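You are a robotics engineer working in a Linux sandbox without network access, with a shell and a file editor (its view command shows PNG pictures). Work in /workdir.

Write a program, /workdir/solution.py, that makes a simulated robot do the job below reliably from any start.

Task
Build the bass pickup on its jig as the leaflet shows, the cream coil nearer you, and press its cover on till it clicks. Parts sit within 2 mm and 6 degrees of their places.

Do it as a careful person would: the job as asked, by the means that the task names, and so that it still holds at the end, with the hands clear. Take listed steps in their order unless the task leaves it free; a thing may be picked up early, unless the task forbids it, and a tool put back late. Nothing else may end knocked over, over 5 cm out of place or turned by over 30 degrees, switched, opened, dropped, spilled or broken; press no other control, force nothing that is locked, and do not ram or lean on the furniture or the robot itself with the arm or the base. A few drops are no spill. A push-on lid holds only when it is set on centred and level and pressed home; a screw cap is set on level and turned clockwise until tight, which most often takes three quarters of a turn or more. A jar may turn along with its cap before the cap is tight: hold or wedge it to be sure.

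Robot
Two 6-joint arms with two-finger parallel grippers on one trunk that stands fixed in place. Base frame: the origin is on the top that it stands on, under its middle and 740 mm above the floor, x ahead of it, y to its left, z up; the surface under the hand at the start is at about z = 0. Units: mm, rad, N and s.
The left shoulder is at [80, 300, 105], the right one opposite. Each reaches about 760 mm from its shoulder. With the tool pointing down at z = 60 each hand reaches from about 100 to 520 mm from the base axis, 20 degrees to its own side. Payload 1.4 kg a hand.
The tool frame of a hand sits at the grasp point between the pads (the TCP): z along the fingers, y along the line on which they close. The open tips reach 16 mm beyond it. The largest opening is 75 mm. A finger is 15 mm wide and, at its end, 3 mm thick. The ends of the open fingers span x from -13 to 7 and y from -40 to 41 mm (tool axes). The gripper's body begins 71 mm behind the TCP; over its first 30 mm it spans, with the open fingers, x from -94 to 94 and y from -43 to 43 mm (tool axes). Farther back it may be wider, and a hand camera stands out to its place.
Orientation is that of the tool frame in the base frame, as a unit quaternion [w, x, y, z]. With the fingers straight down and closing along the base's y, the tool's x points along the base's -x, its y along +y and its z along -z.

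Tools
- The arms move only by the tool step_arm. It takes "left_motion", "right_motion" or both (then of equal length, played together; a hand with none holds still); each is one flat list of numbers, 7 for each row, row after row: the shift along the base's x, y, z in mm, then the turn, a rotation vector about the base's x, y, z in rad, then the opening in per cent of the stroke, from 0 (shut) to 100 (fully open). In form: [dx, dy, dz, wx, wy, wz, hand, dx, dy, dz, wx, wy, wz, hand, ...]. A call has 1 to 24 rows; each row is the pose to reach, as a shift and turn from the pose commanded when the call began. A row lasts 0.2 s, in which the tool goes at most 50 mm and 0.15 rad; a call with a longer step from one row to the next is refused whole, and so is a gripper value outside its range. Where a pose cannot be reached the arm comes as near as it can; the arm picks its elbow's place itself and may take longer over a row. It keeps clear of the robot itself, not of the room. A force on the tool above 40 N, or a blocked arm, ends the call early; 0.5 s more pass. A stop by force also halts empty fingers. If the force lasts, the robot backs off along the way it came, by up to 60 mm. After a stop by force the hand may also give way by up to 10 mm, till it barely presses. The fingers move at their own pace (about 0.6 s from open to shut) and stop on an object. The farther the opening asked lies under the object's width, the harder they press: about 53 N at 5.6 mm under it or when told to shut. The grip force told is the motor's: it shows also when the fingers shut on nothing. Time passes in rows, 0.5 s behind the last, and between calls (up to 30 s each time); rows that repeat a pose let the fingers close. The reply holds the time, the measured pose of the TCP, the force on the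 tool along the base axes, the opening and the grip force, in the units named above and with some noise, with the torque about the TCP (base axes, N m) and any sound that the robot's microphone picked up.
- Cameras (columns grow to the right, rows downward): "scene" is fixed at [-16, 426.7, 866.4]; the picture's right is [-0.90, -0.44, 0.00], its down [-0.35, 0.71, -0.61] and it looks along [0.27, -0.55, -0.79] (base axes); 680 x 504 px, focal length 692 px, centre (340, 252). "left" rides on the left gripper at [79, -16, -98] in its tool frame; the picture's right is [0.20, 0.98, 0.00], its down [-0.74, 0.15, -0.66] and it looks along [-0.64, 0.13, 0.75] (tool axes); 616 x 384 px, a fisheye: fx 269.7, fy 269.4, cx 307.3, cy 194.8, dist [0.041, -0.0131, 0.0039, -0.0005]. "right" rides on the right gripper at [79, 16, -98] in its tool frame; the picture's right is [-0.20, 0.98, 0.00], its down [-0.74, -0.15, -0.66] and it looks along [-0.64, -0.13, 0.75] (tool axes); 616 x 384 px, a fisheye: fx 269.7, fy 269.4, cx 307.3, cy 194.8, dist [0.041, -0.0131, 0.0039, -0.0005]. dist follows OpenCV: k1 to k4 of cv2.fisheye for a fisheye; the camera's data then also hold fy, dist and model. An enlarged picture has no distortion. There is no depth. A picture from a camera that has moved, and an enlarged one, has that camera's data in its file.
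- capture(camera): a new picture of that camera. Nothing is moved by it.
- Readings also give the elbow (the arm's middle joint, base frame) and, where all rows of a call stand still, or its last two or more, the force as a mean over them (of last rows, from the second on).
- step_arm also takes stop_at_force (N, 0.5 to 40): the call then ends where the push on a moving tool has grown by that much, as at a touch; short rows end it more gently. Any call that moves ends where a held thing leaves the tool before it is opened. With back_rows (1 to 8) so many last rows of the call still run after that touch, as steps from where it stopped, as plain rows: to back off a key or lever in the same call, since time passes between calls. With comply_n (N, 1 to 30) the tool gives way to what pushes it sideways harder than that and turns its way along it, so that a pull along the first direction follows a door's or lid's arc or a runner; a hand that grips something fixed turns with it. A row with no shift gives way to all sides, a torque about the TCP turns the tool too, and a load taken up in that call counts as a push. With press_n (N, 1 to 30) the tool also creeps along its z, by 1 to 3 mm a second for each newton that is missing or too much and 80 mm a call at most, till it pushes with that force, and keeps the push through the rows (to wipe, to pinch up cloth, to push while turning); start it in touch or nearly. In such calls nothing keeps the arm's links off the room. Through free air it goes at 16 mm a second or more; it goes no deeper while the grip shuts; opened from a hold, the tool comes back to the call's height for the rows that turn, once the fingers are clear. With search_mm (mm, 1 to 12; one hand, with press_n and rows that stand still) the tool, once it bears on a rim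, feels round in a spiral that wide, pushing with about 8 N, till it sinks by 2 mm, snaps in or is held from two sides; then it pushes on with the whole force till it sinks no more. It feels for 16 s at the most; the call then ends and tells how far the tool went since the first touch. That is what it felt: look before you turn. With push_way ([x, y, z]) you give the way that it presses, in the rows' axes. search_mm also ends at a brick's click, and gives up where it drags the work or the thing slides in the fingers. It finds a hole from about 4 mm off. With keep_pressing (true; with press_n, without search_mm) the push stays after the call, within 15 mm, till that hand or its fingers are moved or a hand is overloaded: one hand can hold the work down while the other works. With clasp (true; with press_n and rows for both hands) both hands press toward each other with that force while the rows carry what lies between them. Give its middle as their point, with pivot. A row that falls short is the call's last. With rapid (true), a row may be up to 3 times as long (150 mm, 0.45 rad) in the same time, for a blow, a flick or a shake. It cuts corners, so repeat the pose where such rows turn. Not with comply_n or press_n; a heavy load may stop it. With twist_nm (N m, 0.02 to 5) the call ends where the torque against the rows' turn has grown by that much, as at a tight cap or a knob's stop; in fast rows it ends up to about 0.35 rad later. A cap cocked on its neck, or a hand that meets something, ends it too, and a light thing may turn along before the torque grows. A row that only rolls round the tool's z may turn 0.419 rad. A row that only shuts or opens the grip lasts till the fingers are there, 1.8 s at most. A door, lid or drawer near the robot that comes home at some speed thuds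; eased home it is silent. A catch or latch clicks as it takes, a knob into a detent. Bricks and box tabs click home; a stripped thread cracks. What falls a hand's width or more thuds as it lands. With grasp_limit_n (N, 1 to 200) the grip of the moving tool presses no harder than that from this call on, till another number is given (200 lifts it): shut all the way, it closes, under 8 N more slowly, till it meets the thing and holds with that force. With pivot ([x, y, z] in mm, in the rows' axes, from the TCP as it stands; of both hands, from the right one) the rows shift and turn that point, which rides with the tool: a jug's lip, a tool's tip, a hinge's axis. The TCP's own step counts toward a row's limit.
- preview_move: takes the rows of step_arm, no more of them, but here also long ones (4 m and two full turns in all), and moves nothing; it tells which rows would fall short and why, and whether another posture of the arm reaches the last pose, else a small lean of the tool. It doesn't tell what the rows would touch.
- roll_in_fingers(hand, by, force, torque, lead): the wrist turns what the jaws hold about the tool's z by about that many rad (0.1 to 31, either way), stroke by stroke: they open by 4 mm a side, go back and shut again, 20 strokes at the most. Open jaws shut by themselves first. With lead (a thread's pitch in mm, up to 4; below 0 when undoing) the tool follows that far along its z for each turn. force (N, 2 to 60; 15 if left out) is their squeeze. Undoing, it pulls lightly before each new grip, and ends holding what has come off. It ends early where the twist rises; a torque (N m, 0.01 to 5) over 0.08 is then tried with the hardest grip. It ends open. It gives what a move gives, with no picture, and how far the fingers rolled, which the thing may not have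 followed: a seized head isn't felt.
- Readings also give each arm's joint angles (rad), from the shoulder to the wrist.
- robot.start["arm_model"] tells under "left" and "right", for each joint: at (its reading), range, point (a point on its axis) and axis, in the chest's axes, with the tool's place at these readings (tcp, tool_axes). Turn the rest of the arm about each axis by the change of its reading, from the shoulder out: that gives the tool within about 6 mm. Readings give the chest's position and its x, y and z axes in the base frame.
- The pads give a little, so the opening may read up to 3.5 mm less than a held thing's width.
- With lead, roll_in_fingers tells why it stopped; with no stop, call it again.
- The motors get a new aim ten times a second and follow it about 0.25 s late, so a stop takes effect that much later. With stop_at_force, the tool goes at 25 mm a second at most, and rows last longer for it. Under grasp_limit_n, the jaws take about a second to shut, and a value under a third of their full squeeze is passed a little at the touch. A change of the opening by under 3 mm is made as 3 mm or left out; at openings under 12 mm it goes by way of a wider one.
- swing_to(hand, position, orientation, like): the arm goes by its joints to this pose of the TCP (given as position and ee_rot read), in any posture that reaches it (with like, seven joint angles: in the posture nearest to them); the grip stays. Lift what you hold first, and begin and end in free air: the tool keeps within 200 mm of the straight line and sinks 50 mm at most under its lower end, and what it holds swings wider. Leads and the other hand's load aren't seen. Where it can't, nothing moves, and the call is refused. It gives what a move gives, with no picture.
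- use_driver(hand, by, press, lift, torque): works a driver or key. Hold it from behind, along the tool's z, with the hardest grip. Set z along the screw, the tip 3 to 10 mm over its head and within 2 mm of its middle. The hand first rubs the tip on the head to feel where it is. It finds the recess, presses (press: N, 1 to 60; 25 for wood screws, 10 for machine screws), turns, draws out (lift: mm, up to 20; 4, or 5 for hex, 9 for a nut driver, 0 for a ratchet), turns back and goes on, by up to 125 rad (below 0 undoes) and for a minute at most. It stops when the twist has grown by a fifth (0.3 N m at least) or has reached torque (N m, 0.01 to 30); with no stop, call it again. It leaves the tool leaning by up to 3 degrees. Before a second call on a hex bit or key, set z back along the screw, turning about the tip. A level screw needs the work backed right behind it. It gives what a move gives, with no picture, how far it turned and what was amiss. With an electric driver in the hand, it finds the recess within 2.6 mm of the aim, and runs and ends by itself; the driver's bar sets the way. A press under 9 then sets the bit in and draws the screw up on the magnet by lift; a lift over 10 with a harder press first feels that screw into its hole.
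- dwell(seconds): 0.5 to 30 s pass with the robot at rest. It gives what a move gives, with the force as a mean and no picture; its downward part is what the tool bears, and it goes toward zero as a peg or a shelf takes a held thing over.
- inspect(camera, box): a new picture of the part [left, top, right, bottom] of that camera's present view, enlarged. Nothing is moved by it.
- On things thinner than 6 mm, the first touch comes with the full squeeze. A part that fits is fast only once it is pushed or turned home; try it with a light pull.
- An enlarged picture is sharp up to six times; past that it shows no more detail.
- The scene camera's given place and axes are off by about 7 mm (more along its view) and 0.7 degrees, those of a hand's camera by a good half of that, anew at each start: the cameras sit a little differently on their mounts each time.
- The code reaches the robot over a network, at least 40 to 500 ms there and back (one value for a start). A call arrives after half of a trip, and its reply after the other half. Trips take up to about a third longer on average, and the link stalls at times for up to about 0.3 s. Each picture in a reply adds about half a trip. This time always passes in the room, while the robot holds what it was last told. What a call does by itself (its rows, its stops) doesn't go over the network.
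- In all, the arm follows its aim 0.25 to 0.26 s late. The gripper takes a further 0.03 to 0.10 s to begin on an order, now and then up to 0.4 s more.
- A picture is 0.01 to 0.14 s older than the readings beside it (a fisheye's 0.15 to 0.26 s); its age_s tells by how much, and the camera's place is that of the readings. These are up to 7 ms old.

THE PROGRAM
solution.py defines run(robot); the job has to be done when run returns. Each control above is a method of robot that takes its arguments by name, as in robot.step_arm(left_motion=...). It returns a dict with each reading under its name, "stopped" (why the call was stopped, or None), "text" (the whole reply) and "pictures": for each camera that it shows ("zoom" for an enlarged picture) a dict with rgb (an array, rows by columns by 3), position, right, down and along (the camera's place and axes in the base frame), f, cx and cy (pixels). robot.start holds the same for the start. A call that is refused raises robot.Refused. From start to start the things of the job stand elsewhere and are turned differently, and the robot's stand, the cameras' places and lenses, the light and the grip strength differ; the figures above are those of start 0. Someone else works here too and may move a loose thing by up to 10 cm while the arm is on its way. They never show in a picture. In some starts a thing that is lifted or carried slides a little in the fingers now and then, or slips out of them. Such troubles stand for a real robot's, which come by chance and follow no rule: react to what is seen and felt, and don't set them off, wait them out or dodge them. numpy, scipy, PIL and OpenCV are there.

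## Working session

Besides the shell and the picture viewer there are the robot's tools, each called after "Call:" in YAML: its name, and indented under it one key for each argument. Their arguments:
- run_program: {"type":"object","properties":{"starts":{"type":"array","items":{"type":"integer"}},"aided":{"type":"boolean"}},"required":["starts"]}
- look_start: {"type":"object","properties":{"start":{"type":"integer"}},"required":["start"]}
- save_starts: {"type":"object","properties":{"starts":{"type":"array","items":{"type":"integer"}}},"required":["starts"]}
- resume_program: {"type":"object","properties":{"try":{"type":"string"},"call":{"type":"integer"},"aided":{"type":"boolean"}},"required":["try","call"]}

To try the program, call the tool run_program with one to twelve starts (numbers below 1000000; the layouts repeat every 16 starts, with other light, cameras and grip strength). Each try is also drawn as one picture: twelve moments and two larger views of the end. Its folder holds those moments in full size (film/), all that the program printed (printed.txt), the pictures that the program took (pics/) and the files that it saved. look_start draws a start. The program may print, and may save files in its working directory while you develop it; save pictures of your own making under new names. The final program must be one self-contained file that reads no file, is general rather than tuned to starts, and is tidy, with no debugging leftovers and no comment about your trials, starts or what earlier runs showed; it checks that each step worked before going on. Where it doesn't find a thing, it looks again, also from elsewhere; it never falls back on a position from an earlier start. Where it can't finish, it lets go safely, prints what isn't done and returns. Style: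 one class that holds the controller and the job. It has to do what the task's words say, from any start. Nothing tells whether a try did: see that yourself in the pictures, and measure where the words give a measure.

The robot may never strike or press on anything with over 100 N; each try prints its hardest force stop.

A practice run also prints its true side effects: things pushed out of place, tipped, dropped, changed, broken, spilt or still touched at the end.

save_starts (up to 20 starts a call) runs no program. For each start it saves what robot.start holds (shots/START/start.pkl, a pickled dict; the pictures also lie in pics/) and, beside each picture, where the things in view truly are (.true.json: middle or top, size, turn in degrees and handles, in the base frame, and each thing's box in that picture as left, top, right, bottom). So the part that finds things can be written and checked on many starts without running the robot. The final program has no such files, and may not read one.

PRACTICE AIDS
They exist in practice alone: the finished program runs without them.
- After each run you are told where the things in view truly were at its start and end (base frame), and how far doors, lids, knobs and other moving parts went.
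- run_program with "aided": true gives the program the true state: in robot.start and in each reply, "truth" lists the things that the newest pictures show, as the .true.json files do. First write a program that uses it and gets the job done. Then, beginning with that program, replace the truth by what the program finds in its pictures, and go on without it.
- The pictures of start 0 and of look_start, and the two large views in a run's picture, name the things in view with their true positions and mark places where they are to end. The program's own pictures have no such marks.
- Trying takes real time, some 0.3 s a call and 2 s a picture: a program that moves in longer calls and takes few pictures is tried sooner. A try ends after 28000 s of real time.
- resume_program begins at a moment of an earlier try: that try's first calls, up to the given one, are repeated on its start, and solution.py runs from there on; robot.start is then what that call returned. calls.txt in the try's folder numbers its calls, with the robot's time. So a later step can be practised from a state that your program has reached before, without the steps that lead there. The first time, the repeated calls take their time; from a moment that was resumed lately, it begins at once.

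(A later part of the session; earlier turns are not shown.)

```bash
cd /workdir && cat dev/src/h_hand.py dev/src/z_dev.py; cat dev/sim.py; cat dev/ed.py; cat dev/hook_plain.py
```

```text
    # -------------------------------------------------------------------- handling

    def check_grip(self):
        if self.held and self.gap < KINDS[self.held.kind].width - 4.2:
            part, self.held = self.held, None
            self.forget(part)
            raise self.Setback(f"the {part.kind} slipped out of the fingers")

    def approach(self, part, seat):
        """Brings the open hand over a part; gives the hand's pose for the grasp in the part's frame."""
        for _ in range(3):
            self.rise()
            grip, over, self.opening = self.plan_pick(part, seat)
            self.tried.append(part.pose @ grip)
            upright = shift(*over[:3, 3]) @ turn(heading(over @ DOWN)) @ DOWN
            self.travel(upright if lean(part.pose) > 45 and self.within_reach(upright) else over)
            if self.track(part, rough=True):
                if norm(offset(self.hand, over)[3:]) > 0.2:
                    self.travel(over)
                return grip
            self.tried.pop()
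        raise self.Setback(f"the {part.kind} does not stay in one place")

    def feel_top(self, part, grip):
        """Touches a part with the shut fingers, as a picture tells its distance too roughly for a shallow grip."""
        top = apply(part.pose, (0, 0, KINDS[part.kind].top))
        sight = (self.hand @ self.mount)[:3, 3] - top
        R = (part.pose @ grip)[:3, :3]
        hand = frame(R, top - R @ [np.clip(-60 * R[2, 0], -5.6, 5.6), 0, 0.2])
        opening, self.opening = self.opening, 0
        self.glide(shift(z=4) @ hand, 2.5)
        higher = self.touch_down(2) - hand[2, 3]
        self.note("felt", higher, self.reading["right_wrist_force"])  #D
        self.glide(shift(z=7) @ self.hand, 4)
        self.set_opening(opening)
        if higher > 4.5 or top[2] + higher < KINDS[part.kind].top - 3.5:
            self.forget(part)
            raise self.Setback(f"the {part.kind} was not felt where it was seen")
        part.pose = shift(*sight * higher / sight[2]) @ part.pose

    def pick(self, part, seat):
        kind = KINDS[part.kind]
        grip = self.approach(part, seat)
        self.glide(shift(z=min(kind.top - kind.grip, 8) + 7) @ part.pose @ grip, 15)
        if not self.track(part, rough=False):
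            raise self.Setback(f"the {part.kind} has moved")
        if kind.top - kind.grip < 5 and part.kind != "plate":
            self.feel_top(part, grip)
        lying = lean(part.pose) > 45
        hand = shift(z=2 * lying) @ part.pose @ grip
        self.glide(shift(z=6) @ hand, 6, stop_at_force=9)
        for _ in range(4):
            self.glide(hand, 4, stop_at_force=9)
            miss = offset(self.hand, hand)
            self.note("down", miss[:3], self.reading["right_wrist_force"])  #D
            if norm(miss[:2]) < 1.5 and abs(self.hand[2, 3] - hand[2, 3]) < 0.7:
                break
        if self.hand[2, 3] - hand[2, 3] > min(kind.top - kind.grip - 0.8, 3):
            raise self.Setback(f"the fingers did not get down beside the {part.kind}")
        if lying:
            self.touch_down(2)
            self.note("bench", self.hand[2, 3] - (part.pose @ grip)[2, 3])  #D
            part.pose = shift(z=self.hand[2, 3] + 0.35 - (part.pose @ grip)[2, 3]) @ part.pose
        self.close_on(part)

    def close_on(self, part):
        kind = KINDS[part.kind]
        self.set_opening(0, grasp_limit_n=kind.squeeze)
        self.note("grip", self.gap, self.reading["right_grip_force"])  #D
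        if not kind.width - 3.8 < self.gap < kind.width + 0.7:
            self.set_opening(kind.width + 12)
            self.forget(part)
            raise self.Setback(f"the fingers did not close on the {part.kind}")
        seen = inv(self.hand) @ part.pose
        middle = apply(seen, (0, 0, kind.grip))
        pitch = np.degrees(np.arctan2(-seen[0, 2], -seen[2, 2]))
        part.grasp = shift(middle[0], 0, middle[2]) @ DOWN @ turn(0, pitch) @ shift(z=-kind.grip)
        self.note("grasp", offset(part.grasp, seen) * [1, 1, 1, 57, 57, 57])  #D
        self.held, part.home = part, self.hand
        self.take_in(self.reading)
        self.sight_held(self.look(CLOSE))

    def aim(self, host, local):
        """From a new picture, the pose that the held part has to reach."""
        self.check_grip()
        view = self.look(WIDE if host is self.jig else CLOSE)
        self.sight_held(view)
        drift = self.sight_build(view)
        if host is self.jig:
            return drift @ host.pose @ local
        view.camera = inv(drift) @ view.camera
        return drift @ self.fit(view, host, spread(0.25, 0.05, 0.05, 0.25), 2).pose @ local

    def line_up(self, host, local):
        """Brings the held part to just over its seat, and gives that seat."""
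        part, kind = self.held, KINDS[self.held.kind]
        ends = corners(*kind.blocks[0][3:5], 0, 0)
        for look in range(4):
            seat = self.aim(host, local)
            above = part.pose[2, 3] - seat[2, 3]
            miss = np.abs(apply(shift(z=-above) @ part.pose, ends) - apply(seat, ends)).max()
            self.note("aim", offset(seat, part.pose) * [1, 1, 1, 57, 57, 57], miss)  #D
            if look == 3 or miss < 0.5 * look + (0.9 if part.kind == "pole" else 0.4) and above < kind.lead + 7:
                return seat
            self.glide(shift(z=kind.lead + 4.5) @ seat @ inv(part.grasp), 12, shake=True)

    def feel_jig(self, hand, point):
        """Gives the level at which the hand truly has a pose over the jig, where it bears with `point`.

        It is felt on the free strip of the jig's top, which the arm's errors shift alike.
        """
        x, y, _ = apply(inv(self.jig.pose), point)
        way = apply(self.jig.pose, (x, np.copysign(39, y), JIG)) - point
        start = self.hand
        self.glide(shift(*way[:2]) @ start)
        self.glide(shift(*way) @ shift(z=6) @ hand, 12, shake=True)
        level = self.touch_down() - way[2]
        self.note("jig", level - hand[2, 3])  #D
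        self.glide(shift(*way[:2]) @ start, 12)
        self.glide(start)
        return level

    def stands_at(self, level):
        """Corrects how the held part hangs in the fingers, knowing the level that it stands on."""
        part, kind = self.held, KINDS[self.held.kind]
        sight = (self.hand @ self.mount)[:3, 3] - apply(part.pose, (-kind.blocks[0][3], 0, kind.top))
        self.note("stands", level - part.pose[2, 3])  #D
        part.pose = shift(*sight * (level - part.pose[2, 3]) / sight[2]) @ part.pose
        part.grasp = inv(self.hand) @ part.pose

    def wiggle(self, host, local, radius):
        """Circles and twists the held part under a light push till it drops in; gives its height over the seat."""
        part, kind = self.held, KINDS[self.held.kind]
        seat = self.line_up(host, local)
        self.glide(shift(z=kind.lead + 1) @ seat @ inv(part.grasp), 2.5)
        if part.kind == "pole":
            self.play([self.pose_at(self.q)] * 2, press_n=4, search_mm=2 + radius, push_way=[0, 0, -1])
        else:
            flat, k = frame(self.hand[:3, :3].T), np.arange(24)
            sizes = radius * np.clip(np.minimum(k - 1, 11 - k / 2) / 4, 0, 1)
            circle = np.c_[np.cos(k), np.sin(k), np.sin(1.6 * k) / 2] * sizes[:, None]
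            self.bear_down(2 + radius / 3, [flat @ shift(x, y) @ turn(yaw) @ inv(flat) for x, y, yaw in circle])
        self.note("at", offset(seat, part.pose) * [1, 1, 1, 57, 57, 57], self.reading["right_wrist_force"])  #D
        height = part.pose[2, 3] - seat[2, 3]
        if part.kind == "pole" and -2.5 < height - kind.lead < 8:
            self.stands_at(seat[2, 3] + kind.lead)
        return height

    def tip_in(self, host, local, radius):
        """Feeds one end of a held bar into its bracket, then lowers the other while it sways."""
        part = self.held

        def posture(along, across, yaw, tip):
            return shift(along - 34, across) @ turn(yaw, -tip) @ shift(34)

        entry, moves = posture(3.5, 0, 0, 3.5), []
        self.line_up(host, local @ entry)
        self.touch_down(2.5)
        for k in range(72):
            sway = np.sin(k * np.pi / 4)
            moves.append(posture(np.interp(k, (0, 20, 62, 69), (3.5, -4, -3, 0)),
                                 sway * (2.5 + 0.6 * radius) * np.interp(k, (26, 33), (1, 0)),
                                 sway * (0.5 + radius) * np.interp(k, (30, 34, 60, 69), (0, 1, 1, 0)),
                                 np.interp(k, (28, 34, 62), (3.5, 2, 0))))
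        self.bear_down(2, [part.grasp @ inv(entry) @ move @ inv(part.grasp) for move in moves])

    def place(self, part, host, local):
        kind = KINDS[part.kind]
        plan = self.plan_release(part, part.grasp, host.pose @ local)
        if not plan:
            raise self.Setback(f"the {part.kind} cannot be brought to its seat as it is held")
        _, hand, pose, _ = plan
        local = inv(host.pose) @ pose
        self.travel(shift(z=max(kind.lead + 12, CRUISE - pose[2, 3])) @ hand)
        for radius in (2, 2.5, 3.5, 2.5):
            if part.kind in BARS:
                floor = self.feel_jig(pose @ inv(part.grasp), pose[:3, 3])
                self.tip_in(host, local, radius)
                height = self.touch_down() - floor
            else:
                height = self.wiggle(host, local, radius)
            self.note("HEIGHT", height, self.reading["right_wrist_force"])  #D
            self.check_grip()
            if height < kind.caught:
                return self.let_go()
            self.glide(shift(z=18 if part.kind in BARS else 6) @ self.hand, 5)
        raise self.Setback(f"the {part.kind} does not go into its seat")

    def let_go(self):
        width = KINDS[self.held.kind].width
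        self.held = None
        self.set_opening(max(width + 6, 12.5))
        self.glide(shift(z=22) @ self.hand, 6)

    def put_back(self):
        """Sets the held part down where it was taken from."""
        part = self.held
        over = self.raised(part.home, max(CRUISE - part.home[2, 3], 20))
        self.travel(shift(z=20) @ part.home if over is None else over)
        self.glide(shift(z=6) @ part.home, 10, stop_at_force=9)
        self.touch_down(2)
        self.let_go()

    def press(self, part, seat, force, spots):
        """Pushes with the shut fingers on spots along a part; gives its height over the seat as felt then."""
        top = apply(seat, (0, 0, KINDS[part.kind].top))
        above = max(part.pose[2, 3] - seat[2, 3], 0)
        options = [(tilt, shift(*top) @ turn(heading(self.jig.pose) + yaw, -tilt) @ DOWN)
                   for yaw in (180, 0) for tilt in (0, 10)]
        plan = self.best_reachable(options, 20)
        if not plan:
            raise self.Setback(f"the {part.kind} cannot be reached to press it")
        self.set_opening(0)
        self.travel(shift(z=above + 20) @ plan[1])
        heights = []
        for x in spots:
            aside = shift(*x * seat[:3, 0])
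            hand = aside @ plan[1]
            self.glide(shift(z=above + 20) @ hand)
            level = self.feel_jig(hand, apply(aside, top))
            self.glide(shift(z=above + 6) @ hand, 8, shake=True)
            self.touch_down()
            self.bear_down(force, [np.eye(4)] * 12)
            self.note("press", force, offset(hand, self.hand)[:3], self.reading["right_wrist_force"])  #D
            heights.append(self.touch_down() - level)
            self.note("FELT", heights[-1])  #D
            self.glide(shift(z=20) @ self.hand, 8)
        return max(heights)

    def snap_on(self, cover, seat):
        """Presses the cover in its middle, and then toward its ends, till it clicks."""
        for spot in (0, -19, 19, 0):
            if not self.clicked:
                self.press(cover, seat, 30, [spot])

    def seat_error(self, part, seat):
        """Looks at a part that was let go: how well it shows, and how far it is beside and over its seat."""
        view = self.look(CLOSE)
        view.camera = inv(self.sight_build(view)) @ view.camera
        fits = []
        for z in np.linspace(0, min(KINDS[part.kind].lead, 12), 4):
            part.pose = shift(z=z) @ seat
            if part.kind == "pole":
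                fit = self.fit(view, part, spread(0.25, 2, 0.3, 0.1), 4)
            else:
                part.pose = self.fit(view, part, spread(1.5, 1.5, 1, 1.5), 4).pose
                fit = self.fit(view, part, spread(0.3, 0.3, 0.4, 0.3), 2)
            fits.append((fit.share - 0.004 * z, fit.pose))
        share, part.pose = max(fits, key=lambda fit: fit[0])
        ends = corners(*KINDS[part.kind].blocks[0][3:5], 0, 0)
        miss = np.abs(apply(inv(seat) @ part.pose, ends) - ends)
        self.note("SEAT", offset(seat, part.pose) * [1, 1, 1, 57, 57, 57], miss[:, :2].max(), miss[:, 2].max(), [f[0] for f in fits])  #D
        return share, miss[:, :2].max(), miss[:, 2].max()

    # --------------------------------------------------------------------- the job

    def settle(self, part, seat):
        """Makes sure that a part that was let go is home; where the picture leaves doubt, a push tells."""
        share, across, height = self.seat_error(part, seat)
        if share < 0.6 and part.kind != "pole":
            self.forget(part)
            raise self.Setback(f"the {part.kind} does not show in its seat")
        if across > 2.5:
            home = False
        elif part.kind == "cover":
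            self.snap_on(part, seat)
            home = self.clicked
        elif share < 0.6 or across > 1.1 or height > 1.3:
            height = self.press(part, seat, 8, (-27, 27) if part.kind in BARS else (0,))
            if height < -1.8:
                self.forget(part)
                raise self.Setback(f"the {part.kind} is not felt in its seat")
            home = height < KINDS[part.kind].proud
        else:
            home = True
        if not home:
            part.rating = np.inf
            raise self.Setback(f"the {part.kind} is not home")
        if across < 1.1 and part.kind != "pole":
            seat = shift(*part.pose[:2, 3], seat[2, 3]) @ turn(heading(part.pose))
        part.pose, part.built = seat, True

    def build(self, kind, host, local):
        """Takes a part of this kind to its place on the host, trying again after setbacks."""
        self.tried, self.clicked = [], False
        for _ in range(8):
            try:
                if self.held:
                    self.put_back()
                part = self.choose(kind)
                self.note("==", kind, part.pose[:3, 3], lean(part.pose), self.reading["t"])  #D
                self.pick(part, host.pose @ local)
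                self.place(part, host, local)
                return self.settle(part, host.pose @ local)
            except (self.Setback, self.robot.Refused) as setback:
                print(f"Trying again: {setback}.")
                self.note("SETBACK", setback)  #D
        raise self.Setback(f"the {kind} could not be put in its place")

    def prepare(self):
        """Finds the jig, calibrates the arm on it and maps the parts."""
        self.park_left_arm()
        for aside in (0, 12, -8):
            try:
                self.survey(aside)
                self.find_jig()
                self.calibrate()
                return self.find_parts()
            except self.Setback as setback:
                print(f"Looking again: {setback}.")
                self.note("SETBACK", setback)  #D
        raise self.Setback("the bench could not be surveyed")

    def withdraw(self):
        """Sets down what the hand still holds and takes the hand clear of the work."""
        if self.held:
            self.put_back()
        self.rise()
        self.glide(shift(z=30) @ self.hand)

    def run(self):
        steps = list(STEPS)
        try:
            self.prepare()
            while steps:
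                kind, host, local = steps[0]
                self.build(kind, self.parts(host, built=True)[0], local)
                steps.pop(0)
            print("The pickup is built and its cover has clicked home.")
        except (self.Setback, self.robot.Refused) as setback:
            print(f"Stopped: {setback}. Not fitted: {', '.join(kind for kind, _, _ in steps)}.")
        try:
            self.withdraw()
        except (self.Setback, self.robot.Refused) as setback:
            print(f"The hand is not clear of the work: {setback}.")


import sys, pickle, time, traceback, os
sys.path.insert(0, '/workdir/dev')
np.set_printoptions(precision=2, suppress=True, linewidth=200)


class Counter:
    def __init__(s, r): s.r = r; s.n = 0; s.start = r.start; s.Refused = r.Refused
    def __getattr__(s, k):
        f = getattr(s.r, k)
        def g(**kw):
            s.n += 1
            return f(**kw)
        return g


class Dev(PickupBuilder):
    def __init__(s, robot):
        s.rec = []; s.out = open('notes.txt', 'w'); s.npic = 0
        super().__init__(Counter(robot))
    def note(s, *a):
        f = lambda x: '%.2f' % x if isinstance(x, (float, np.floating)) else str(np.round(x, 2)) if isinstance(x, (np.ndarray, list)) else str(x)
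        print('%d' % s.robot.n, *map(f, a), file=s.out, flush=True)
    def odd(s, options):
        ex = [l for l in s.reading['text'].split('\n') if not l.startswith(('t:', 'left_', 'right_', 'chest', 'right joints allow', 'left joints allow'))]
        if ex or s.reading['stopped']: s.note('!!', s.reading['stopped'], ' / '.join(ex)[:170])
    def seen(s, view):
        view.n = s.robot.n
        s.rec.append(dict(n=view.n, q=view.q, gap=view.gap, camera=view.camera, f=view.f, centre=view.centre, fits=[], held=s.held.kind if s.held else None,
                          things=[(t.kind, t.pose, t.built) for t in s.things]))
    def fitted(s, view, part, fit, edges=None):
        for r in s.rec[::-1]:
            if r['n'] == view.n:
                r['fits'].append((part.kind if part else 'build', view.camera, part.pose if part else None, fit.pose, fit.share, fit.count,
                                  (edges if part is None else s.open_edges(view, part)).astype(np.float32))); break
        if view.n == s.robot.n: s.note('  fit', part.kind if part else 'build', fit.share, fit.count, *([offset(part.pose, fit.pose) * [1, 1, 1, 57, 57, 57]] if part else []))
    def save(s):
        pickle.dump(dict(rec=s.rec, errors=s.errors, mount=s.mount, jig=s.jig and s.jig.pose, start={k: v for k, v in s.robot.start.items()},
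                         things=[(t.kind, t.pose, t.built) for t in s.things], wood=s.wood, borders=s.borders, ground=s.ground), open('log.pkl', 'wb'))
    @classmethod
    def resumed(cls, robot, run, call):
        import glob
        L = pickle.load(open(glob.glob('/workdir/runs/' + run.replace('_', '_start'))[0] + '/log.pkl', 'rb'))
        now = robot.start; robot.start = L['start']; s = cls(robot); s.robot.n = call
        s.errors, s.mount = L['errors'], L['mount']
        for k in ('wood', 'borders', 'ground'):
            if L.get(k) is not None: setattr(s, k, L[k])
        r = [r for r in L['rec'] if r['n'] <= call][-1]
        s.things = [new_thing(k, p) for k, p, _ in r['things']]
        for t, (_, _, b) in zip(s.things, r['things']): t.built = b; t.rating = 0.5
        s.jig = s.parts('jig', True)[0]
        if len(s.ground) < 3: s.ground += [(600, -500), (600, 200), (0, 100)]
        if 'right_ee_rot' not in now: now = robot.dwell(seconds=0.5)
        s.take_in(now); s.opening = 0 if r['held'] else s.gap
        if r['held']:
            hand = s.pose_at(r['q'] + s.errors)
            s.held = min(s.parts(r['held']), key=lambda t: norm(t.pose[:3, 3] - hand[:3, 3]))
            s.held.grasp = inv(hand) @ s.held.pose; s.held.home = None; s.take_in(now)
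        return s


RESUME = None
exec(open('/workdir/dev/hook.py').read())


def run(robot):
    d = Hook.resumed(robot, *RESUME) if RESUME else Hook(robot)
    try:
        d.run()
    except Exception:
        print(traceback.format_exc()[-500:]); d.note(traceback.format_exc()[-600:])
    d.note('END t', d.reading['t']); d.save()
# offline helpers: a builder without a robot
import sys,os,subprocess,glob,json;sys.path.insert(0,'/workdir/dev')
subprocess.run(['python3','/workdir/dev/build.py','dev','/tmp/sol_dev.py'],stdout=subprocess.DEVNULL);exec(compile(open('/tmp/sol_dev.py').read(),'/tmp/sol_dev.py','exec'))
import data
os.chdir('/tmp')
class Fake:
    Refused=Exception
    def __init__(s,st): s.start=st
def offline(st):
    b=Hook(Fake(st));b.out=sys.stdout;return b
TR=pickle.load(open('/workdir/dev/truth.pkl','rb'))
def old_builder(s):
    """builder with the old survey logs, calibrated"""
    st,log=data.load(s);b=offline(st);b.note=lambda *a:None;b.fitted=lambda *a:None;b.all=[];b.fviews=[]
    for l in log:
        if l.get('kind') in('survey','cal','finger'):
            b.take_in(l['reading']);v=make_view(l['pic']);v.q,v.gap,v.n=b.q,b.gap,-1;b.set_camera(v);(b.fviews if l['kind']=='finger' else b.all).append(v)
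    b.views=b.all[:9];return b
def run_builder(run):
    run=glob.glob('/workdir/runs/'+run.replace('_','_start'))[0];L=pickle.load(open(run+'/log.pkl','rb'));b=offline(L['start']);b.note=lambda *a:None;b.fitted=lambda *a:None
    F=sorted(glob.glob(f'{run}/pics/*_zoom.png'),key=lambda f:int(os.path.basename(f).split('_')[0]));b.L=L
    def view(i):
        r=L['rec'][i];v=Record(rgb=cv2.GaussianBlur(cv2.imread(F[i])[:,:,::-1].astype(np.float32),(0,0),.6),f=r['f'],centre=r['centre'],mask=np.zeros((616,616),np.uint8),q=r['q'],gap=r['gap'],n=r['n']);b.set_camera(v);return v
    b.view=view;k=[i for i,r in enumerate(L['rec']) if r['f']>500][0];b.all=[view(i) for i in range(k)];b.fviews=[view(i) for i in range(k,k+3)];b.views=b.all[:len(SURVEY)];return b
def recal(b):
    it=iter(b.all[len(b.views):]);fv=iter(b.fviews if len(b.fviews)==3 else [b.fviews[k] for k in(4,1,0)]);n=[len(b.all)-len(b.views)]
    def look(box=WIDE):
        v=next(fv) if box==FINGERS else next(it);b.gap=v.gap;return v
    def wr(p):
        n[0]-=1;return n[0]>=0
    b.look=look;b.travel=lambda p:None;b.set_opening=lambda w:None;b.within_reach=wr;b.find_jig();b.calibrate()
    for k in('look','travel','set_opening','within_reach'): del b.__dict__[k]
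    return b
def true_things(s):
    out=[]
    for t in TR[32+s%16]:
        if t['name'] in NAMES:
            k=NAMES[t['name']];c=np.array(t['centre']);P=shift(c[0],c[1],t['foot_top_z'][0])@turn(t['yaw'])
            if k=='pole' and c[2]<6: P=shift(c[0],c[1],4.75)@turn(t['yaw'],90)@shift(z=-12)
            out.append(new_thing(k,P))
    return out
def report(b,s):
    T=true_things(s);mid=lambda t:apply(t.pose,(0,0,12 if t.kind=='pole' else 0));o=[]
    d=np.median([mid(b.parts(k)[0])-mid([t for t in T if t.kind==k][0]) for k in('magnet','cover','mat') if b.parts(k)],0)*[1,1,0]
    ok=lambda p,t:p.kind==t.kind and norm((mid(p)-mid(t)-d)[:2])<15
    for t in T:
        m=[p for p in b.things if ok(p,t)]
        if not m: o.append('MISS %s %d,%d'%(t.kind,*t.pose[:2,3]))
        elif t.kind=='pole' and abs(mid(m[0])[2]-mid(t)[2])>3: o.append('LEVEL %d,%d'%(*t.pose[:2,3],))
    o+=['false %s %d,%d,%d:%.2f'%(p.kind,*mid(p),p.rating) for p in b.things[4:] if not any(ok(p,t) for t in T)]
    print(s,s%16,*['%s %.2f'%(k[:3],min(p.rating for p in b.parts(k))) for k in('plate','cover','black coil','cream coil','magnet','spacer') if b.parts(k)],'pole',np.array([p.rating for p in b.parts('pole') if any(ok(p,t) for t in T)][-3:]),*o,flush=True)
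def mapped(run,call=None):
    b=run_builder(run);L=b.L;b.errors,b.mount=L['errors'],L['mount']
    T=L['things'] if call is None else [r for r in L['rec'] if r['n']<=call][-1]['things']
    b.things=[new_thing(k,p) for k,p,_ in T]
    for t,(k,p,bu) in zip(b.things,T): t.built=bu
    for thing in b.things[3:]:
        x, y = KINDS[thing.kind].blocks[0][3:5]
        b.ground += list(apply(thing.pose, corners(x + 5, y + 5, 0, 0))[::2, :2])
    b.jig=b.parts('jig',True)[0];b.note=print;b.robot.r.preview_move=lambda **k:{'text':'ok'}
    b.q=b.solve(shift(*b.jig.pose[:2,3],80)@DOWN);b.hand=b.pose_at(b.q+b.errors);return b
import re
def rd(f): return open('/workdir/dev/src/'+f.replace('.py','')+'.py').read()
def wr(f,s): open('/workdir/dev/src/'+f.replace('.py','')+'.py','w').write(s)
def sub(f,a,b):
    s=rd(f);assert s.count(a)==1,(f,s.count(a),a);wr(f,s.replace(a,b))
def meth(f,name,new):
    """replace the method/function `name` by the text `new`"""
    s=rd(f);m=re.search(r'^( *)def %s\(.*?(?=^\1def |^\1# ---|^\1@|^ {0,3}\S|\Z)'%name if 0 else r'^( *)def %s\('%name,s,flags=re.M);assert m,name
    ind=m.group(1);e=re.compile(r'^(?= {0,%d}\S)'%len(ind),flags=re.M).search(s,s.index('\n',m.start())+1)
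    end=e.start() if e else len(s);old=s[m.start():end];tail=old[len(old.rstrip('\n')):]
    wr(f,s[:m.start()]+(new.strip('\n')+tail if new.strip() else '')+s[end:])
NAMES={'base plate':'plate','bar magnet':'magnet','maple spacer':'spacer','cream coil':'cream coil','black coil':'black coil','pole piece':'pole','pickup cover':'cover','pickup parts board':'mat'}
class Hook(Dev):
    def build(s,*a):
        try: return super().build(*a)
        finally: s.save()
```

View /workdir/start0/pics/000_scene.png

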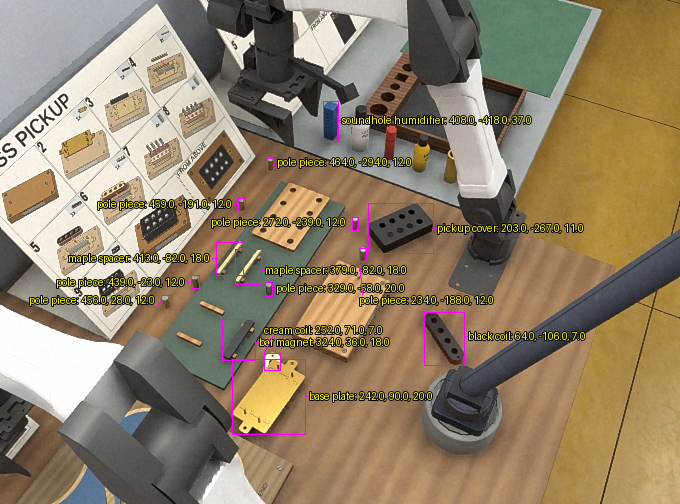

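```bash
cd /workdir && ls; ls runs | tail -30; ls dev; cat dev/show.py; cat dev/bord.py
```

```text
dev
pics
runs
shots
solution.py
start0
v
013_start49
013_start56
014_start49
014_start56
015_start65
015_start67
015_start70
015_start72
015_start74
015_start77
016_start81
016_start83
016_start86
016_start90
017_start81
018_start97
018_start99
019_start100
019_start101
019_start107
019_start111
020_start111
021_start111
022_start107
023_start107
024_start107
025_start103
025_start105
025_start116
025_start127
__pycache__
bord.py
build.py
bundle.py
cal1.pkl
cal1.py
cal17.pkl
cal2.py
cal3.py
cal4.pkl
data.py
ed.py
f1.py
f2.pkl
f2.py
fr.py
fr2.py
fr3.py
fr4.py
fr5.py
hook.py
hook_plain.py
hook_truth.py
kin.py
m1.py
m2.pkl
m2.py
m3.py
maps.pkl
mastdata.pkl
off.py
parts.py
plot.py
s1.py
s2.py
s3.py
s4.py
servo.py
show.py
sim.py
src
src_v15
src_v16
src_v17
survey_script.py
t1.py
t10.py
t11.py
t2.pkl
t2.py
t3.py
t4.pkl
t4.py
t5.py
t6.pkl
t6.py
t7.py
t8.py
t9.py
tf.py
th.py
truth.pkl
vis.py
# show.py RUN n[:x0,y0,x1,y1] ... [-raw] [-sSIZE]  -> v/s.png
import sys,glob,pickle,json,os
exec(''.join(open(f'/workdir/dev/src/{n}.py').read() for n in('a_head','b_model','c_vision')))
def picfile(run,n): return sorted(glob.glob(f'{run}/pics/*_zoom.png'),key=lambda f:int(os.path.basename(f).split('_')[0]))[n]
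def tile(run,arg,size,raw,L):
    n,_,box=arg.partition(':');i=max(k for k,r in enumerate(L['rec']) if r['n']<=int(n));r=L['rec'][i];im=cv2.imread(picfile(run,i))
    b=[int(x) for x in box.split(',')] if box else [0,0,616,616];k=size/(b[2]-b[0])
    im=cv2.resize(im[b[1]:b[3],b[0]:b[2]],None,fx=k,fy=k,interpolation=cv2.INTER_CUBIC if k>1 else cv2.INTER_AREA);best={}
    for f in r['fits']:
        if f[0] not in best or f[4]>best[f[0]][4]: best[f[0]]=f
    hand=None
    for kind,cam,p0,p1,share,count,E in ([] if raw else best.values()):
        v=Record(camera=cam,f=r['f'],centre=r['centre'],mask=np.zeros((616,616),np.uint8));v.mask=masked(v,[apply(cam@inv(L['mount']),x) for x in hand_bodies(r['gap'])])
        for p in visible_edges(v,p1,E.astype(float),v.mask)[2]: cv2.circle(im,tuple(np.rint(((p+.5-b[:2])*k-.5)*16).astype(int)),14,(0,255,0) if kind=='build' else (0,0,255),-1,cv2.LINE_AA,4)
    cv2.putText(im,os.path.basename(run)[-7:]+' %d '%r['n']+' '.join('%s %.2f'%(k[:5],f[4]) for k,f in best.items()),(3,14),0,.45,(0,255,255),1);return cv2.resize(im,(size,size))
if __name__=='__main__':
    raw='-raw' in sys.argv;size=int(([a[2:] for a in sys.argv if a.startswith('-s')]+[400])[0]);T=[];box=''
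    for a in sys.argv[1:]:
        if a.startswith('-b'): box=':'+a[2:] if a[2:] else ''
        elif a.startswith('-'): pass
        elif '_' in a: run=glob.glob('/workdir/runs/'+a.replace('_','_start'))[0];L=pickle.load(open(run+'/log.pkl','rb'))
        else: T.append(tile(run,a if ':' in a else a+box,size,raw,L))
    w=min(len(T),1600//size);T+=[T[0]*0]*(-len(T)%w);cv2.imwrite('/workdir/v/s.png',np.vstack([np.hstack(T[i:i+w]) for i in range(0,len(T),w)]))
exec(open('/workdir/dev/sim.py').read())
ims=[]
for run in sys.argv[1:]:
    b=run_builder(run);L=b.L;b.errors,b.mount,b.wood=L['errors'],L['mount'],L['wood']
    for v in b.views: b.set_camera(v)
    grid=b.grid(1)
    im=np.stack([overhead(b.views,grid,lambda rgb:np.ascontiguousarray(rgb[...,k]))[0] for k in(2,1,0)],-1).clip(0,255).astype(np.uint8)
    b.find_mat();b.find_borders(grid)
    c,depth=b.borders;im[np.abs(depth)<1.2]=(0,0,255)
    ims.append(im[::-1,:].copy())
cv2.imwrite('/workdir/v/s.png',cv2.resize(np.hstack(ims),None,fx=.75,fy=.75,interpolation=cv2.INTER_AREA))
```

```bash
cd /workdir && grep -n "== pole" runs/025_start105/notes.txt | head -20; awk '$1>=375 && $1<=530' runs/025_start105/notes.txt | grep -v "fit " | grep -v preview | cut -c1-170 | head -120
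```

```text
352:260 == pole [ 207.  -227.8    0. ] 0.00 503.10
386:278 == pole [337.  -19.8   0. ] 0.00 541.60
417:290 == pole [217.  -65.8   0. ] 0.00 559.80
422:292 == pole [ 365.  -307.8    0. ] 0.00 565.30
479:328 == pole [ 302.  -185.8    0. ] 0.00 651.10
518:348 == pole [ 249.  -230.8    0. ] 0.00 702.30
559:383 == pole [509.   68.2   0. ] 0.00 787.70
564:385 == pole [ 481.   -265.8     4.75] 90.00 795.90
621:434 == pole [217.  -65.8   0. ] 0.00 896.90
714:474 == pole [509.   67.2   0. ] 0.00 998.40
719:476 == pole [334.51 -55.29   4.75] 90.00 1005.70
752:497 == pole [350.74 -35.73   5.54] 90.01 1041.30
786:519 == pole [350.84 -31.44   5.8 ] 90.75 1076.00
797:549 == pole [509.   68.2   0. ] 0.00 1125.50
906:588 == pole [256.87 -90.7   31.71] 0.01 1224.90
910:590 == pole [334.51 -48.29   4.75] 90.00 1231.50
941:609 == pole [351.41 -27.82   5.63] 90.75 1265.30
379   touch 1 44.07 [0.8 2.  4.3]
380 press 8 [-0.19  0.59  0.63] [-1.2 -0.4  7.8]
382   touch 1 43.96 [0.5 1.1 4. ]
382 FELT -0.07
383 == pole [509.   68.2   0. ] 0.00 787.70
383 plan 10.73 32.00 0.00 25.50 6.50
385 track 0.41
385 SETBACK the pole is not where it was seen
385 == pole [ 481.   -265.8     4.75] 90.00 795.90
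385 plan 24.63 35.00 -0.00 25.50 9.75
387 track 0.56
389 track 0.59
391 down [ 0.16 -0.17  0.06] [ 0.3 -0.2  0.9]
395   touch 3 2.97 [-2.7  0.4  4. ]
395 bench -0.04
396 grip 8.20 38.50
396 grasp [ 0.    1.43  0.    0.34  0.   -0.3 ]
397 held 0.57 [ 1.71  0.01 -0.01 -0.08  0.01 -0.  ] [0.29 0.58 0.7 ]
402 held 0.88 [-1.27 -0.01  0.01  0.03  0.01 -0.  ] [0.38 0.88 0.  ]
402 aim [-1.09  1.99 34.66 -0.67 -0.54 -0.72] 2.07
404 held 0.96 [ 0.01 -0.02  0.01  0.02 -0.01  0.  ] [0.96 0.   0.  ]
404 aim [-0.38 -0.87 24.45  0.27  0.28  0.28] 0.85
406 !! None the right tool went since the first touch: [-3.6, 1.2, 0.0]
406 at [4.02 0.83 9.7  1.35 3.78 1.76] [ 6.9 -5.3  4.7]
406 HEIGHT 9.71 [ 6.9 -5.3  4.7]
409 SEAT [-0.26  0.03  0.13 -0.01 -0.16  0.  ] 0.26 0.14 [0.99 0.43 0.26 0.18]
434 mat 7982.25 268 [416.  -79.8]
434 found cover [ 126.12 -117.75    0.46    0.65] [ 111.22 -129.2    -0.      0.21]
434 poles 217,-65,12:0.57 509,67,12:0.44 343,-46,4:0.42 524,71,4:0.21 230,168,12:0.20 129,-348,12:0.17 579,171,12:0.14 -42,-217,12:0.14 9,-267,4:0.13 -17,-249,4:0.13 532,
434 == pole [217.  -65.8   0. ] 0.00 896.90
434 plan 3.96 10.00 0.00 25.50 4.33
436 track 0.82
438 track 0.89
440 !! stopped in row 3 (right hand): the force on the tool changed by as much as was asked; the commanded pose now lies on the row's line, as far along as the tool got s
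440 down [ 0.09 -0.14  1.52] [ 0.  -0.7  2.6]
441 down [0.5  0.36 1.13] [0.3 1.6 5.9]
442 down [0.3  0.16 1.17] [ 0.8 -0.5  7.8]
443 down [-0.29  0.06  0.76] [ 1.5  1.  13.5]
444 grip 8.20 39.70
444 grasp [ 0.    0.76  0.   -0.01 -0.   -0.16]
445 held 0.72 [-0.43 -0.01 -0.1   0.07 -0.09  0.  ] [0.72 0.74 0.72]
448 held 0.69 [-0.04 -0.01 -0.01 -0.02 -0.04 -0.  ] [0.69 0.46 0.66]
448 aim [ 0.44 -2.11 37.76  0.14 -0.6  -0.4 ] 2.12
450 held 0.97 [-1.27 -0.11  0.8   0.15  0.53 -0.  ] [0.75 0.46 0.97]
450 aim [-2.59  1.07 24.03  0.12  0.66  0.46] 2.54
452 held 0.94 [-0.04 -0.03 -0.   -0.05  0.    0.  ] [0.94 0.   0.  ]
452 aim [-0.98  0.45 23.45  0.01  0.21  0.1 ] 0.91
454 !! None the right tool went since the first touch: [-0.2, -0.2, -0.1]
454 at [-1.85  0.49  3.09  0.09 -0.25 -0.47] [-0.9 -2.2  5.7]
454 HEIGHT 3.09 [-0.9 -2.2  5.7]
457 SEAT [-0.03  0.02  0.47 -0.01 -0.01 -0.  ] 0.03 0.47 [0.44 0.3  0.4  0.35]
465   touch 2 18.52 [1.1 1.9 6.3]
465 jig 0.87
470   touch 1 44.24 [-1.2 -0.4  3.8]
471 press 8 [ 1.09 -0.09  0.16] [-0.4 -0.4  6.8]
473   touch 1 44.14 [-0.4  0.2  6.4]
473 FELT -0.48
474 == pole [509.   67.2   0. ] 0.00 998.40
474 plan 10.86 32.00 0.00 25.50 6.50
476 track 0.41
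476 SETBACK the pole is not where it was seen
476 == pole [334.51 -55.29   4.75] 90.00 1005.70
476 plan 29.72 35.00 45.00 17.50 13
478 track 0.71
481 track 0.49
483 down [1.07 0.14 0.27] [0.1 0.5 0.5]
484 down [-1.32 -0.52 -0.62] [ 1.3 -0.9  1.6]
485 down [0.58 0.65 0.02] [-0.5  0.   0. ]
488   touch 2 3.60 [-1.3 -1.1  6.4]
488 bench -0.05
489 grip 8.20 37.70
489 grasp [-0.   -0.69  0.   -0.15  0.    0.31]
490 held 0.00 [0. 0. 0. 0. 0. 0.] [0. 0. 0.]
490 SETBACK the pole does not show in the fingers
495   touch 1 4.02 [-0.9 -0.5  3.1]
497 == pole [350.74 -35.73   5.54] 90.01 1041.30
498 plan 32.87 35.00 46.95 17.50 13
500 track 0.62
503 track 0.46
505 down [-1.49 -0.53 -0.35] [ 1.7 -0.9  1.3]
506 down [2.32 0.33 0.08] [-1.  -1.2 -0.4]
507 down [ 1.65 -1.29  0.02] [ 1.1  0.  -0.7]
508 down [-1.4  -0.12 -0.4 ] [-1.1 -1.   0.3]
510   touch 1 4.10 [-0.2 -0.1  2.3]
510 bench 0.54
511 grip 8.20 32.90
511 grasp [-0.   -1.01  0.   -0.05 -0.   -0.11]
512 held 0.00 [0. 0. 0. 0. 0. 0.] [0. 0. 0.]
512 SETBACK the pole does not show in the fingers
517   touch 1 3.88 [ 0.5 -1.   3.1]
519 == pole [350.84 -31.44   5.8 ] 90.75 1076.00
520 plan 33.01 35.00 46.43 17.50 13
522 track 0.73
525 track 0.44
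525 SETBACK the pole is not where it was seen
```

```bash
cd /workdir && for r in runs/018_start97 runs/019_start101 runs/019_start107 runs/025_start103 runs/025_start116 runs/025_start105; do echo $r; awk '/== pole/{p=1} /== cover/{p=0} p&&/ plan /{printf "tilt %s lift %s ", $4,$7} p&&/HEIGHT/{printf "H %s ", $3} p&&/SEAT/{printf "| "}' $r/notes.txt; echo; done
```

```text
runs/018_start97
tilt 0.00 lift 3.25 H 17.08 H 5.67 | tilt 0.00 lift 3.25 H 2.55 | tilt 0.00 lift 3.25 H 4.30 | tilt 10.00 lift 4.33 H 16.66 H 6.23 | tilt 0.00 lift 3.25 H 1.66 | tilt 0.00 lift 3.25 H 3.52 | tilt 10.00 lift 4.33 H 2.31 | tilt 0.00 lift 3.25 H 17.12 H 18.17 H 2.89 | 
runs/019_start101
tilt 0.00 lift 3.25 H 2.20 | tilt 0.00 lift 3.25 H 2.21 | tilt 0.00 lift 3.25 H 15.91 H 6.00 | tilt 0.00 lift 3.25 H 15.66 H 4.09 | tilt 0.00 lift 3.25 H 18.20 H 18.89 H 19.26 H 1.95 | tilt 0.00 lift 3.25 H 1.32 | tilt 0.00 lift 3.25 H 15.46 H 4.31 | tilt 0.00 lift 3.25 H 15.18 H 5.79 | 
runs/019_start107
tilt 0.00 lift 3.25 H 16.75 H 19.66 H 18.66 H 18.77 tilt 0.48 lift 3.25 H 17.96 H 4.02 | tilt 0.00 lift 3.25 H 17.46 H 18.88 H 19.09 H 4.61 | tilt 0.00 lift 3.25 H 2.51 | tilt 0.00 lift 3.25 H 18.37 H 4.04 | tilt 0.00 lift 3.25 H 19.32 H 4.17 | tilt 0.00 lift 3.25 H 2.92 | tilt 0.00 lift 3.25 H 2.29 | tilt 0.00 lift 3.25 H 17.66 H 2.54 | 
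runs/025_start103
tilt 0.00 lift 3.25 H 1.97 | tilt 0.00 lift 3.25 H 2.17 | tilt 35.00 lift 10.83 tilt 0.00 lift 3.25 H 3.02 | tilt 0.00 lift 3.25 H 2.30 | tilt 0.00 lift 3.25 H 2.73 | tilt 0.00 lift 3.25 H 3.15 | tilt 0.00 lift 3.25 H 2.21 | tilt 35.00 lift 8.67 tilt 35.00 lift 8.67 tilt 35.00 lift 8.67 tilt 35.00 lift 8.67 tilt 35.00 lift 8.67 H 8.97 | 
runs/025_start116
tilt 0.00 lift 3.25 H 3.21 | tilt 0.00 lift 3.25 H 2.86 | tilt 0.00 lift 3.25 H 2.82 | tilt 0.00 lift 3.25 tilt 0.01 lift 3.25 H 0.14 | tilt 0.00 lift 3.25 H 2.54 | tilt 0.00 lift 3.25 H 2.12 | tilt 0.00 lift 3.25 H 1.29 | tilt 0.00 lift 3.25 H 1.59 | 
runs/025_start105
tilt 0.00 lift 3.25 H 2.48 | tilt 0.00 lift 3.25 tilt 0.00 lift 3.25 tilt 0.00 lift 3.25 H 2.64 | tilt 0.00 lift 3.25 H 2.81 | tilt 0.00 lift 3.25 H 2.28 | tilt 32.00 lift 6.50 tilt 35.00 lift 9.75 H 9.71 | tilt 10.00 lift 4.33 H 3.09 | tilt 32.00 lift 6.50 tilt 35.00 lift 13 tilt 35.00 lift 13 tilt 35.00 lift 13 tilt 32.00 lift 6.50 H 14.27 | tilt 0.01 lift 3.25 tilt 35.00 lift 13 tilt 35.00 lift 13 
```

```bash
cd /workdir && awk '$1>=549 && $1<=600' runs/025_start105/notes.txt | grep -v preview | cut -c1-170 | grep -v "fit pole" | head -70; python3 dev/show.py 025_105 -s390 385 551 553 $(awk '$1>=553 && $1<=588 && / held /{print $1}' runs/025_start105/notes.txt | head -5)
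```

```text
549 mat 8024.91 268 [416.  -77.8]
549   fit mat 0.74 76 [-0.68 -3.23  0.02  0.01 -0.01  0.86]
549 found cover [ 126.56 -117.51    0.25    0.65] [ 111.62 -129.     -0.33    0.22]
549 poles 509,68,12:0.43 343,-39,4:0.43 525,72,4:0.20 232,169,12:0.18 130,-348,12:0.16 -41,-241,4:0.15 -42,-218,12:0.14 531,-203,12:0.13 400,-237,12:0.12 9,-267,4:0.12 -4
549 == pole [509.   68.2   0. ] 0.00 1125.50
549 plan 10.86 32.00 15.00 25.50 6.50
551 track 0.51
553 track 0.52
555 down [ 4.42 -1.42  2.3 ] [-2.9 -3.8 -1.5]
556 down [-3.45  0.6  -2.61] [2.8 2.4 1.3]
557 down [1.21 0.95 0.38] [ 0.  -0.5 -1. ]
558 down [ 0.54 -0.05  0.43] [2.2 2.4 1. ]
559 grip 8.20 40.60
559 grasp [-0.   -0.56  0.   -0.02 -0.   -0.03]
560 held 0.52 [-0.14 -0.03 -0.07  0.05 -0.02 -0.  ] [0.52 0.55 0.65]
564 held 0.61 [ 2.86 -0.02 -0.    0.05  0.   -0.  ] [0.48 0.61 0.64]
564   fit build 0.70 602
564   fit cream coil 0.92 216 [-0.36  0.15  0.02 -0.    0.   -0.19]
564 aim [ 0.31  0.56 34.32 -0.52  0.19 -0.23] 0.72
566 held 0.64 [ 1.97  0.04 -0.   -0.07 -0.    0.  ] [0.37 0.67 0.54]
566   fit build 0.75 586
566   fit cream coil 0.96 204 [-0.21  0.09  0.02 -0.    0.   -0.13]
566 aim [ 2.14  1.09 24.04 -0.11 -0.23  0.77] 2.60
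568 held 0.66 [ 1.79 -0.01  0.03  0.03  0.02  0.  ] [0.44 0.66 0.64]
568   fit build 0.70 598
568   fit cream coil 0.91 205 [-0.27  0.15  0.02 -0.    0.   -0.14]
568 aim [ 1.62  0.25 24.15  0.45  0.05 -0.07] 1.62
570 !! None the right tool went since the first touch: [-1.1, 0.7, -0.1]
570 at [ 1.78  0.5  14.28 -1.07 -2.3  -0.51] [1.7 1.1 4.7]
570 HEIGHT 14.27 [1.7 1.1 4.7]
573   fit build 0.68 577
573 SEAT [ 0.02  0.01 11.61  0.    0.   -0.  ] 0.02 11.61 [0.37 0.31 0.34 0.41]
580   touch 1 18.29 [-1.5 -0.4  6. ]
580 jig 0.62
584   touch 0 62.93 [0.9 1.  3.9]
585 press 8 [  1.36  -0.4  -18.22] [0.4 0.9 9.5]
587   touch 1 63.02 [-0.5 -0.8  4. ]
587 FELT 18.52
588 SETBACK the pole is not home
588 == pole [256.87 -90.7   31.71] 0.01 1224.90
588 plan 2.29 0.01 -0.27 25.50 3.25
590 track 0
590 SETBACK the pole is not where it was seen
590 == pole [334.51 -48.29   4.75] 90.00 1231.50
590 plan 37.81 35.00 45.00 17.50 13
592 track 0.49
595 track 0.51
597 down [ 0.67 -0.69  0.1 ] [ 0.2 -1.2  1.3]
600   touch 2 4.05 [-0.5  0.   3.2]
600 bench 0.68
```

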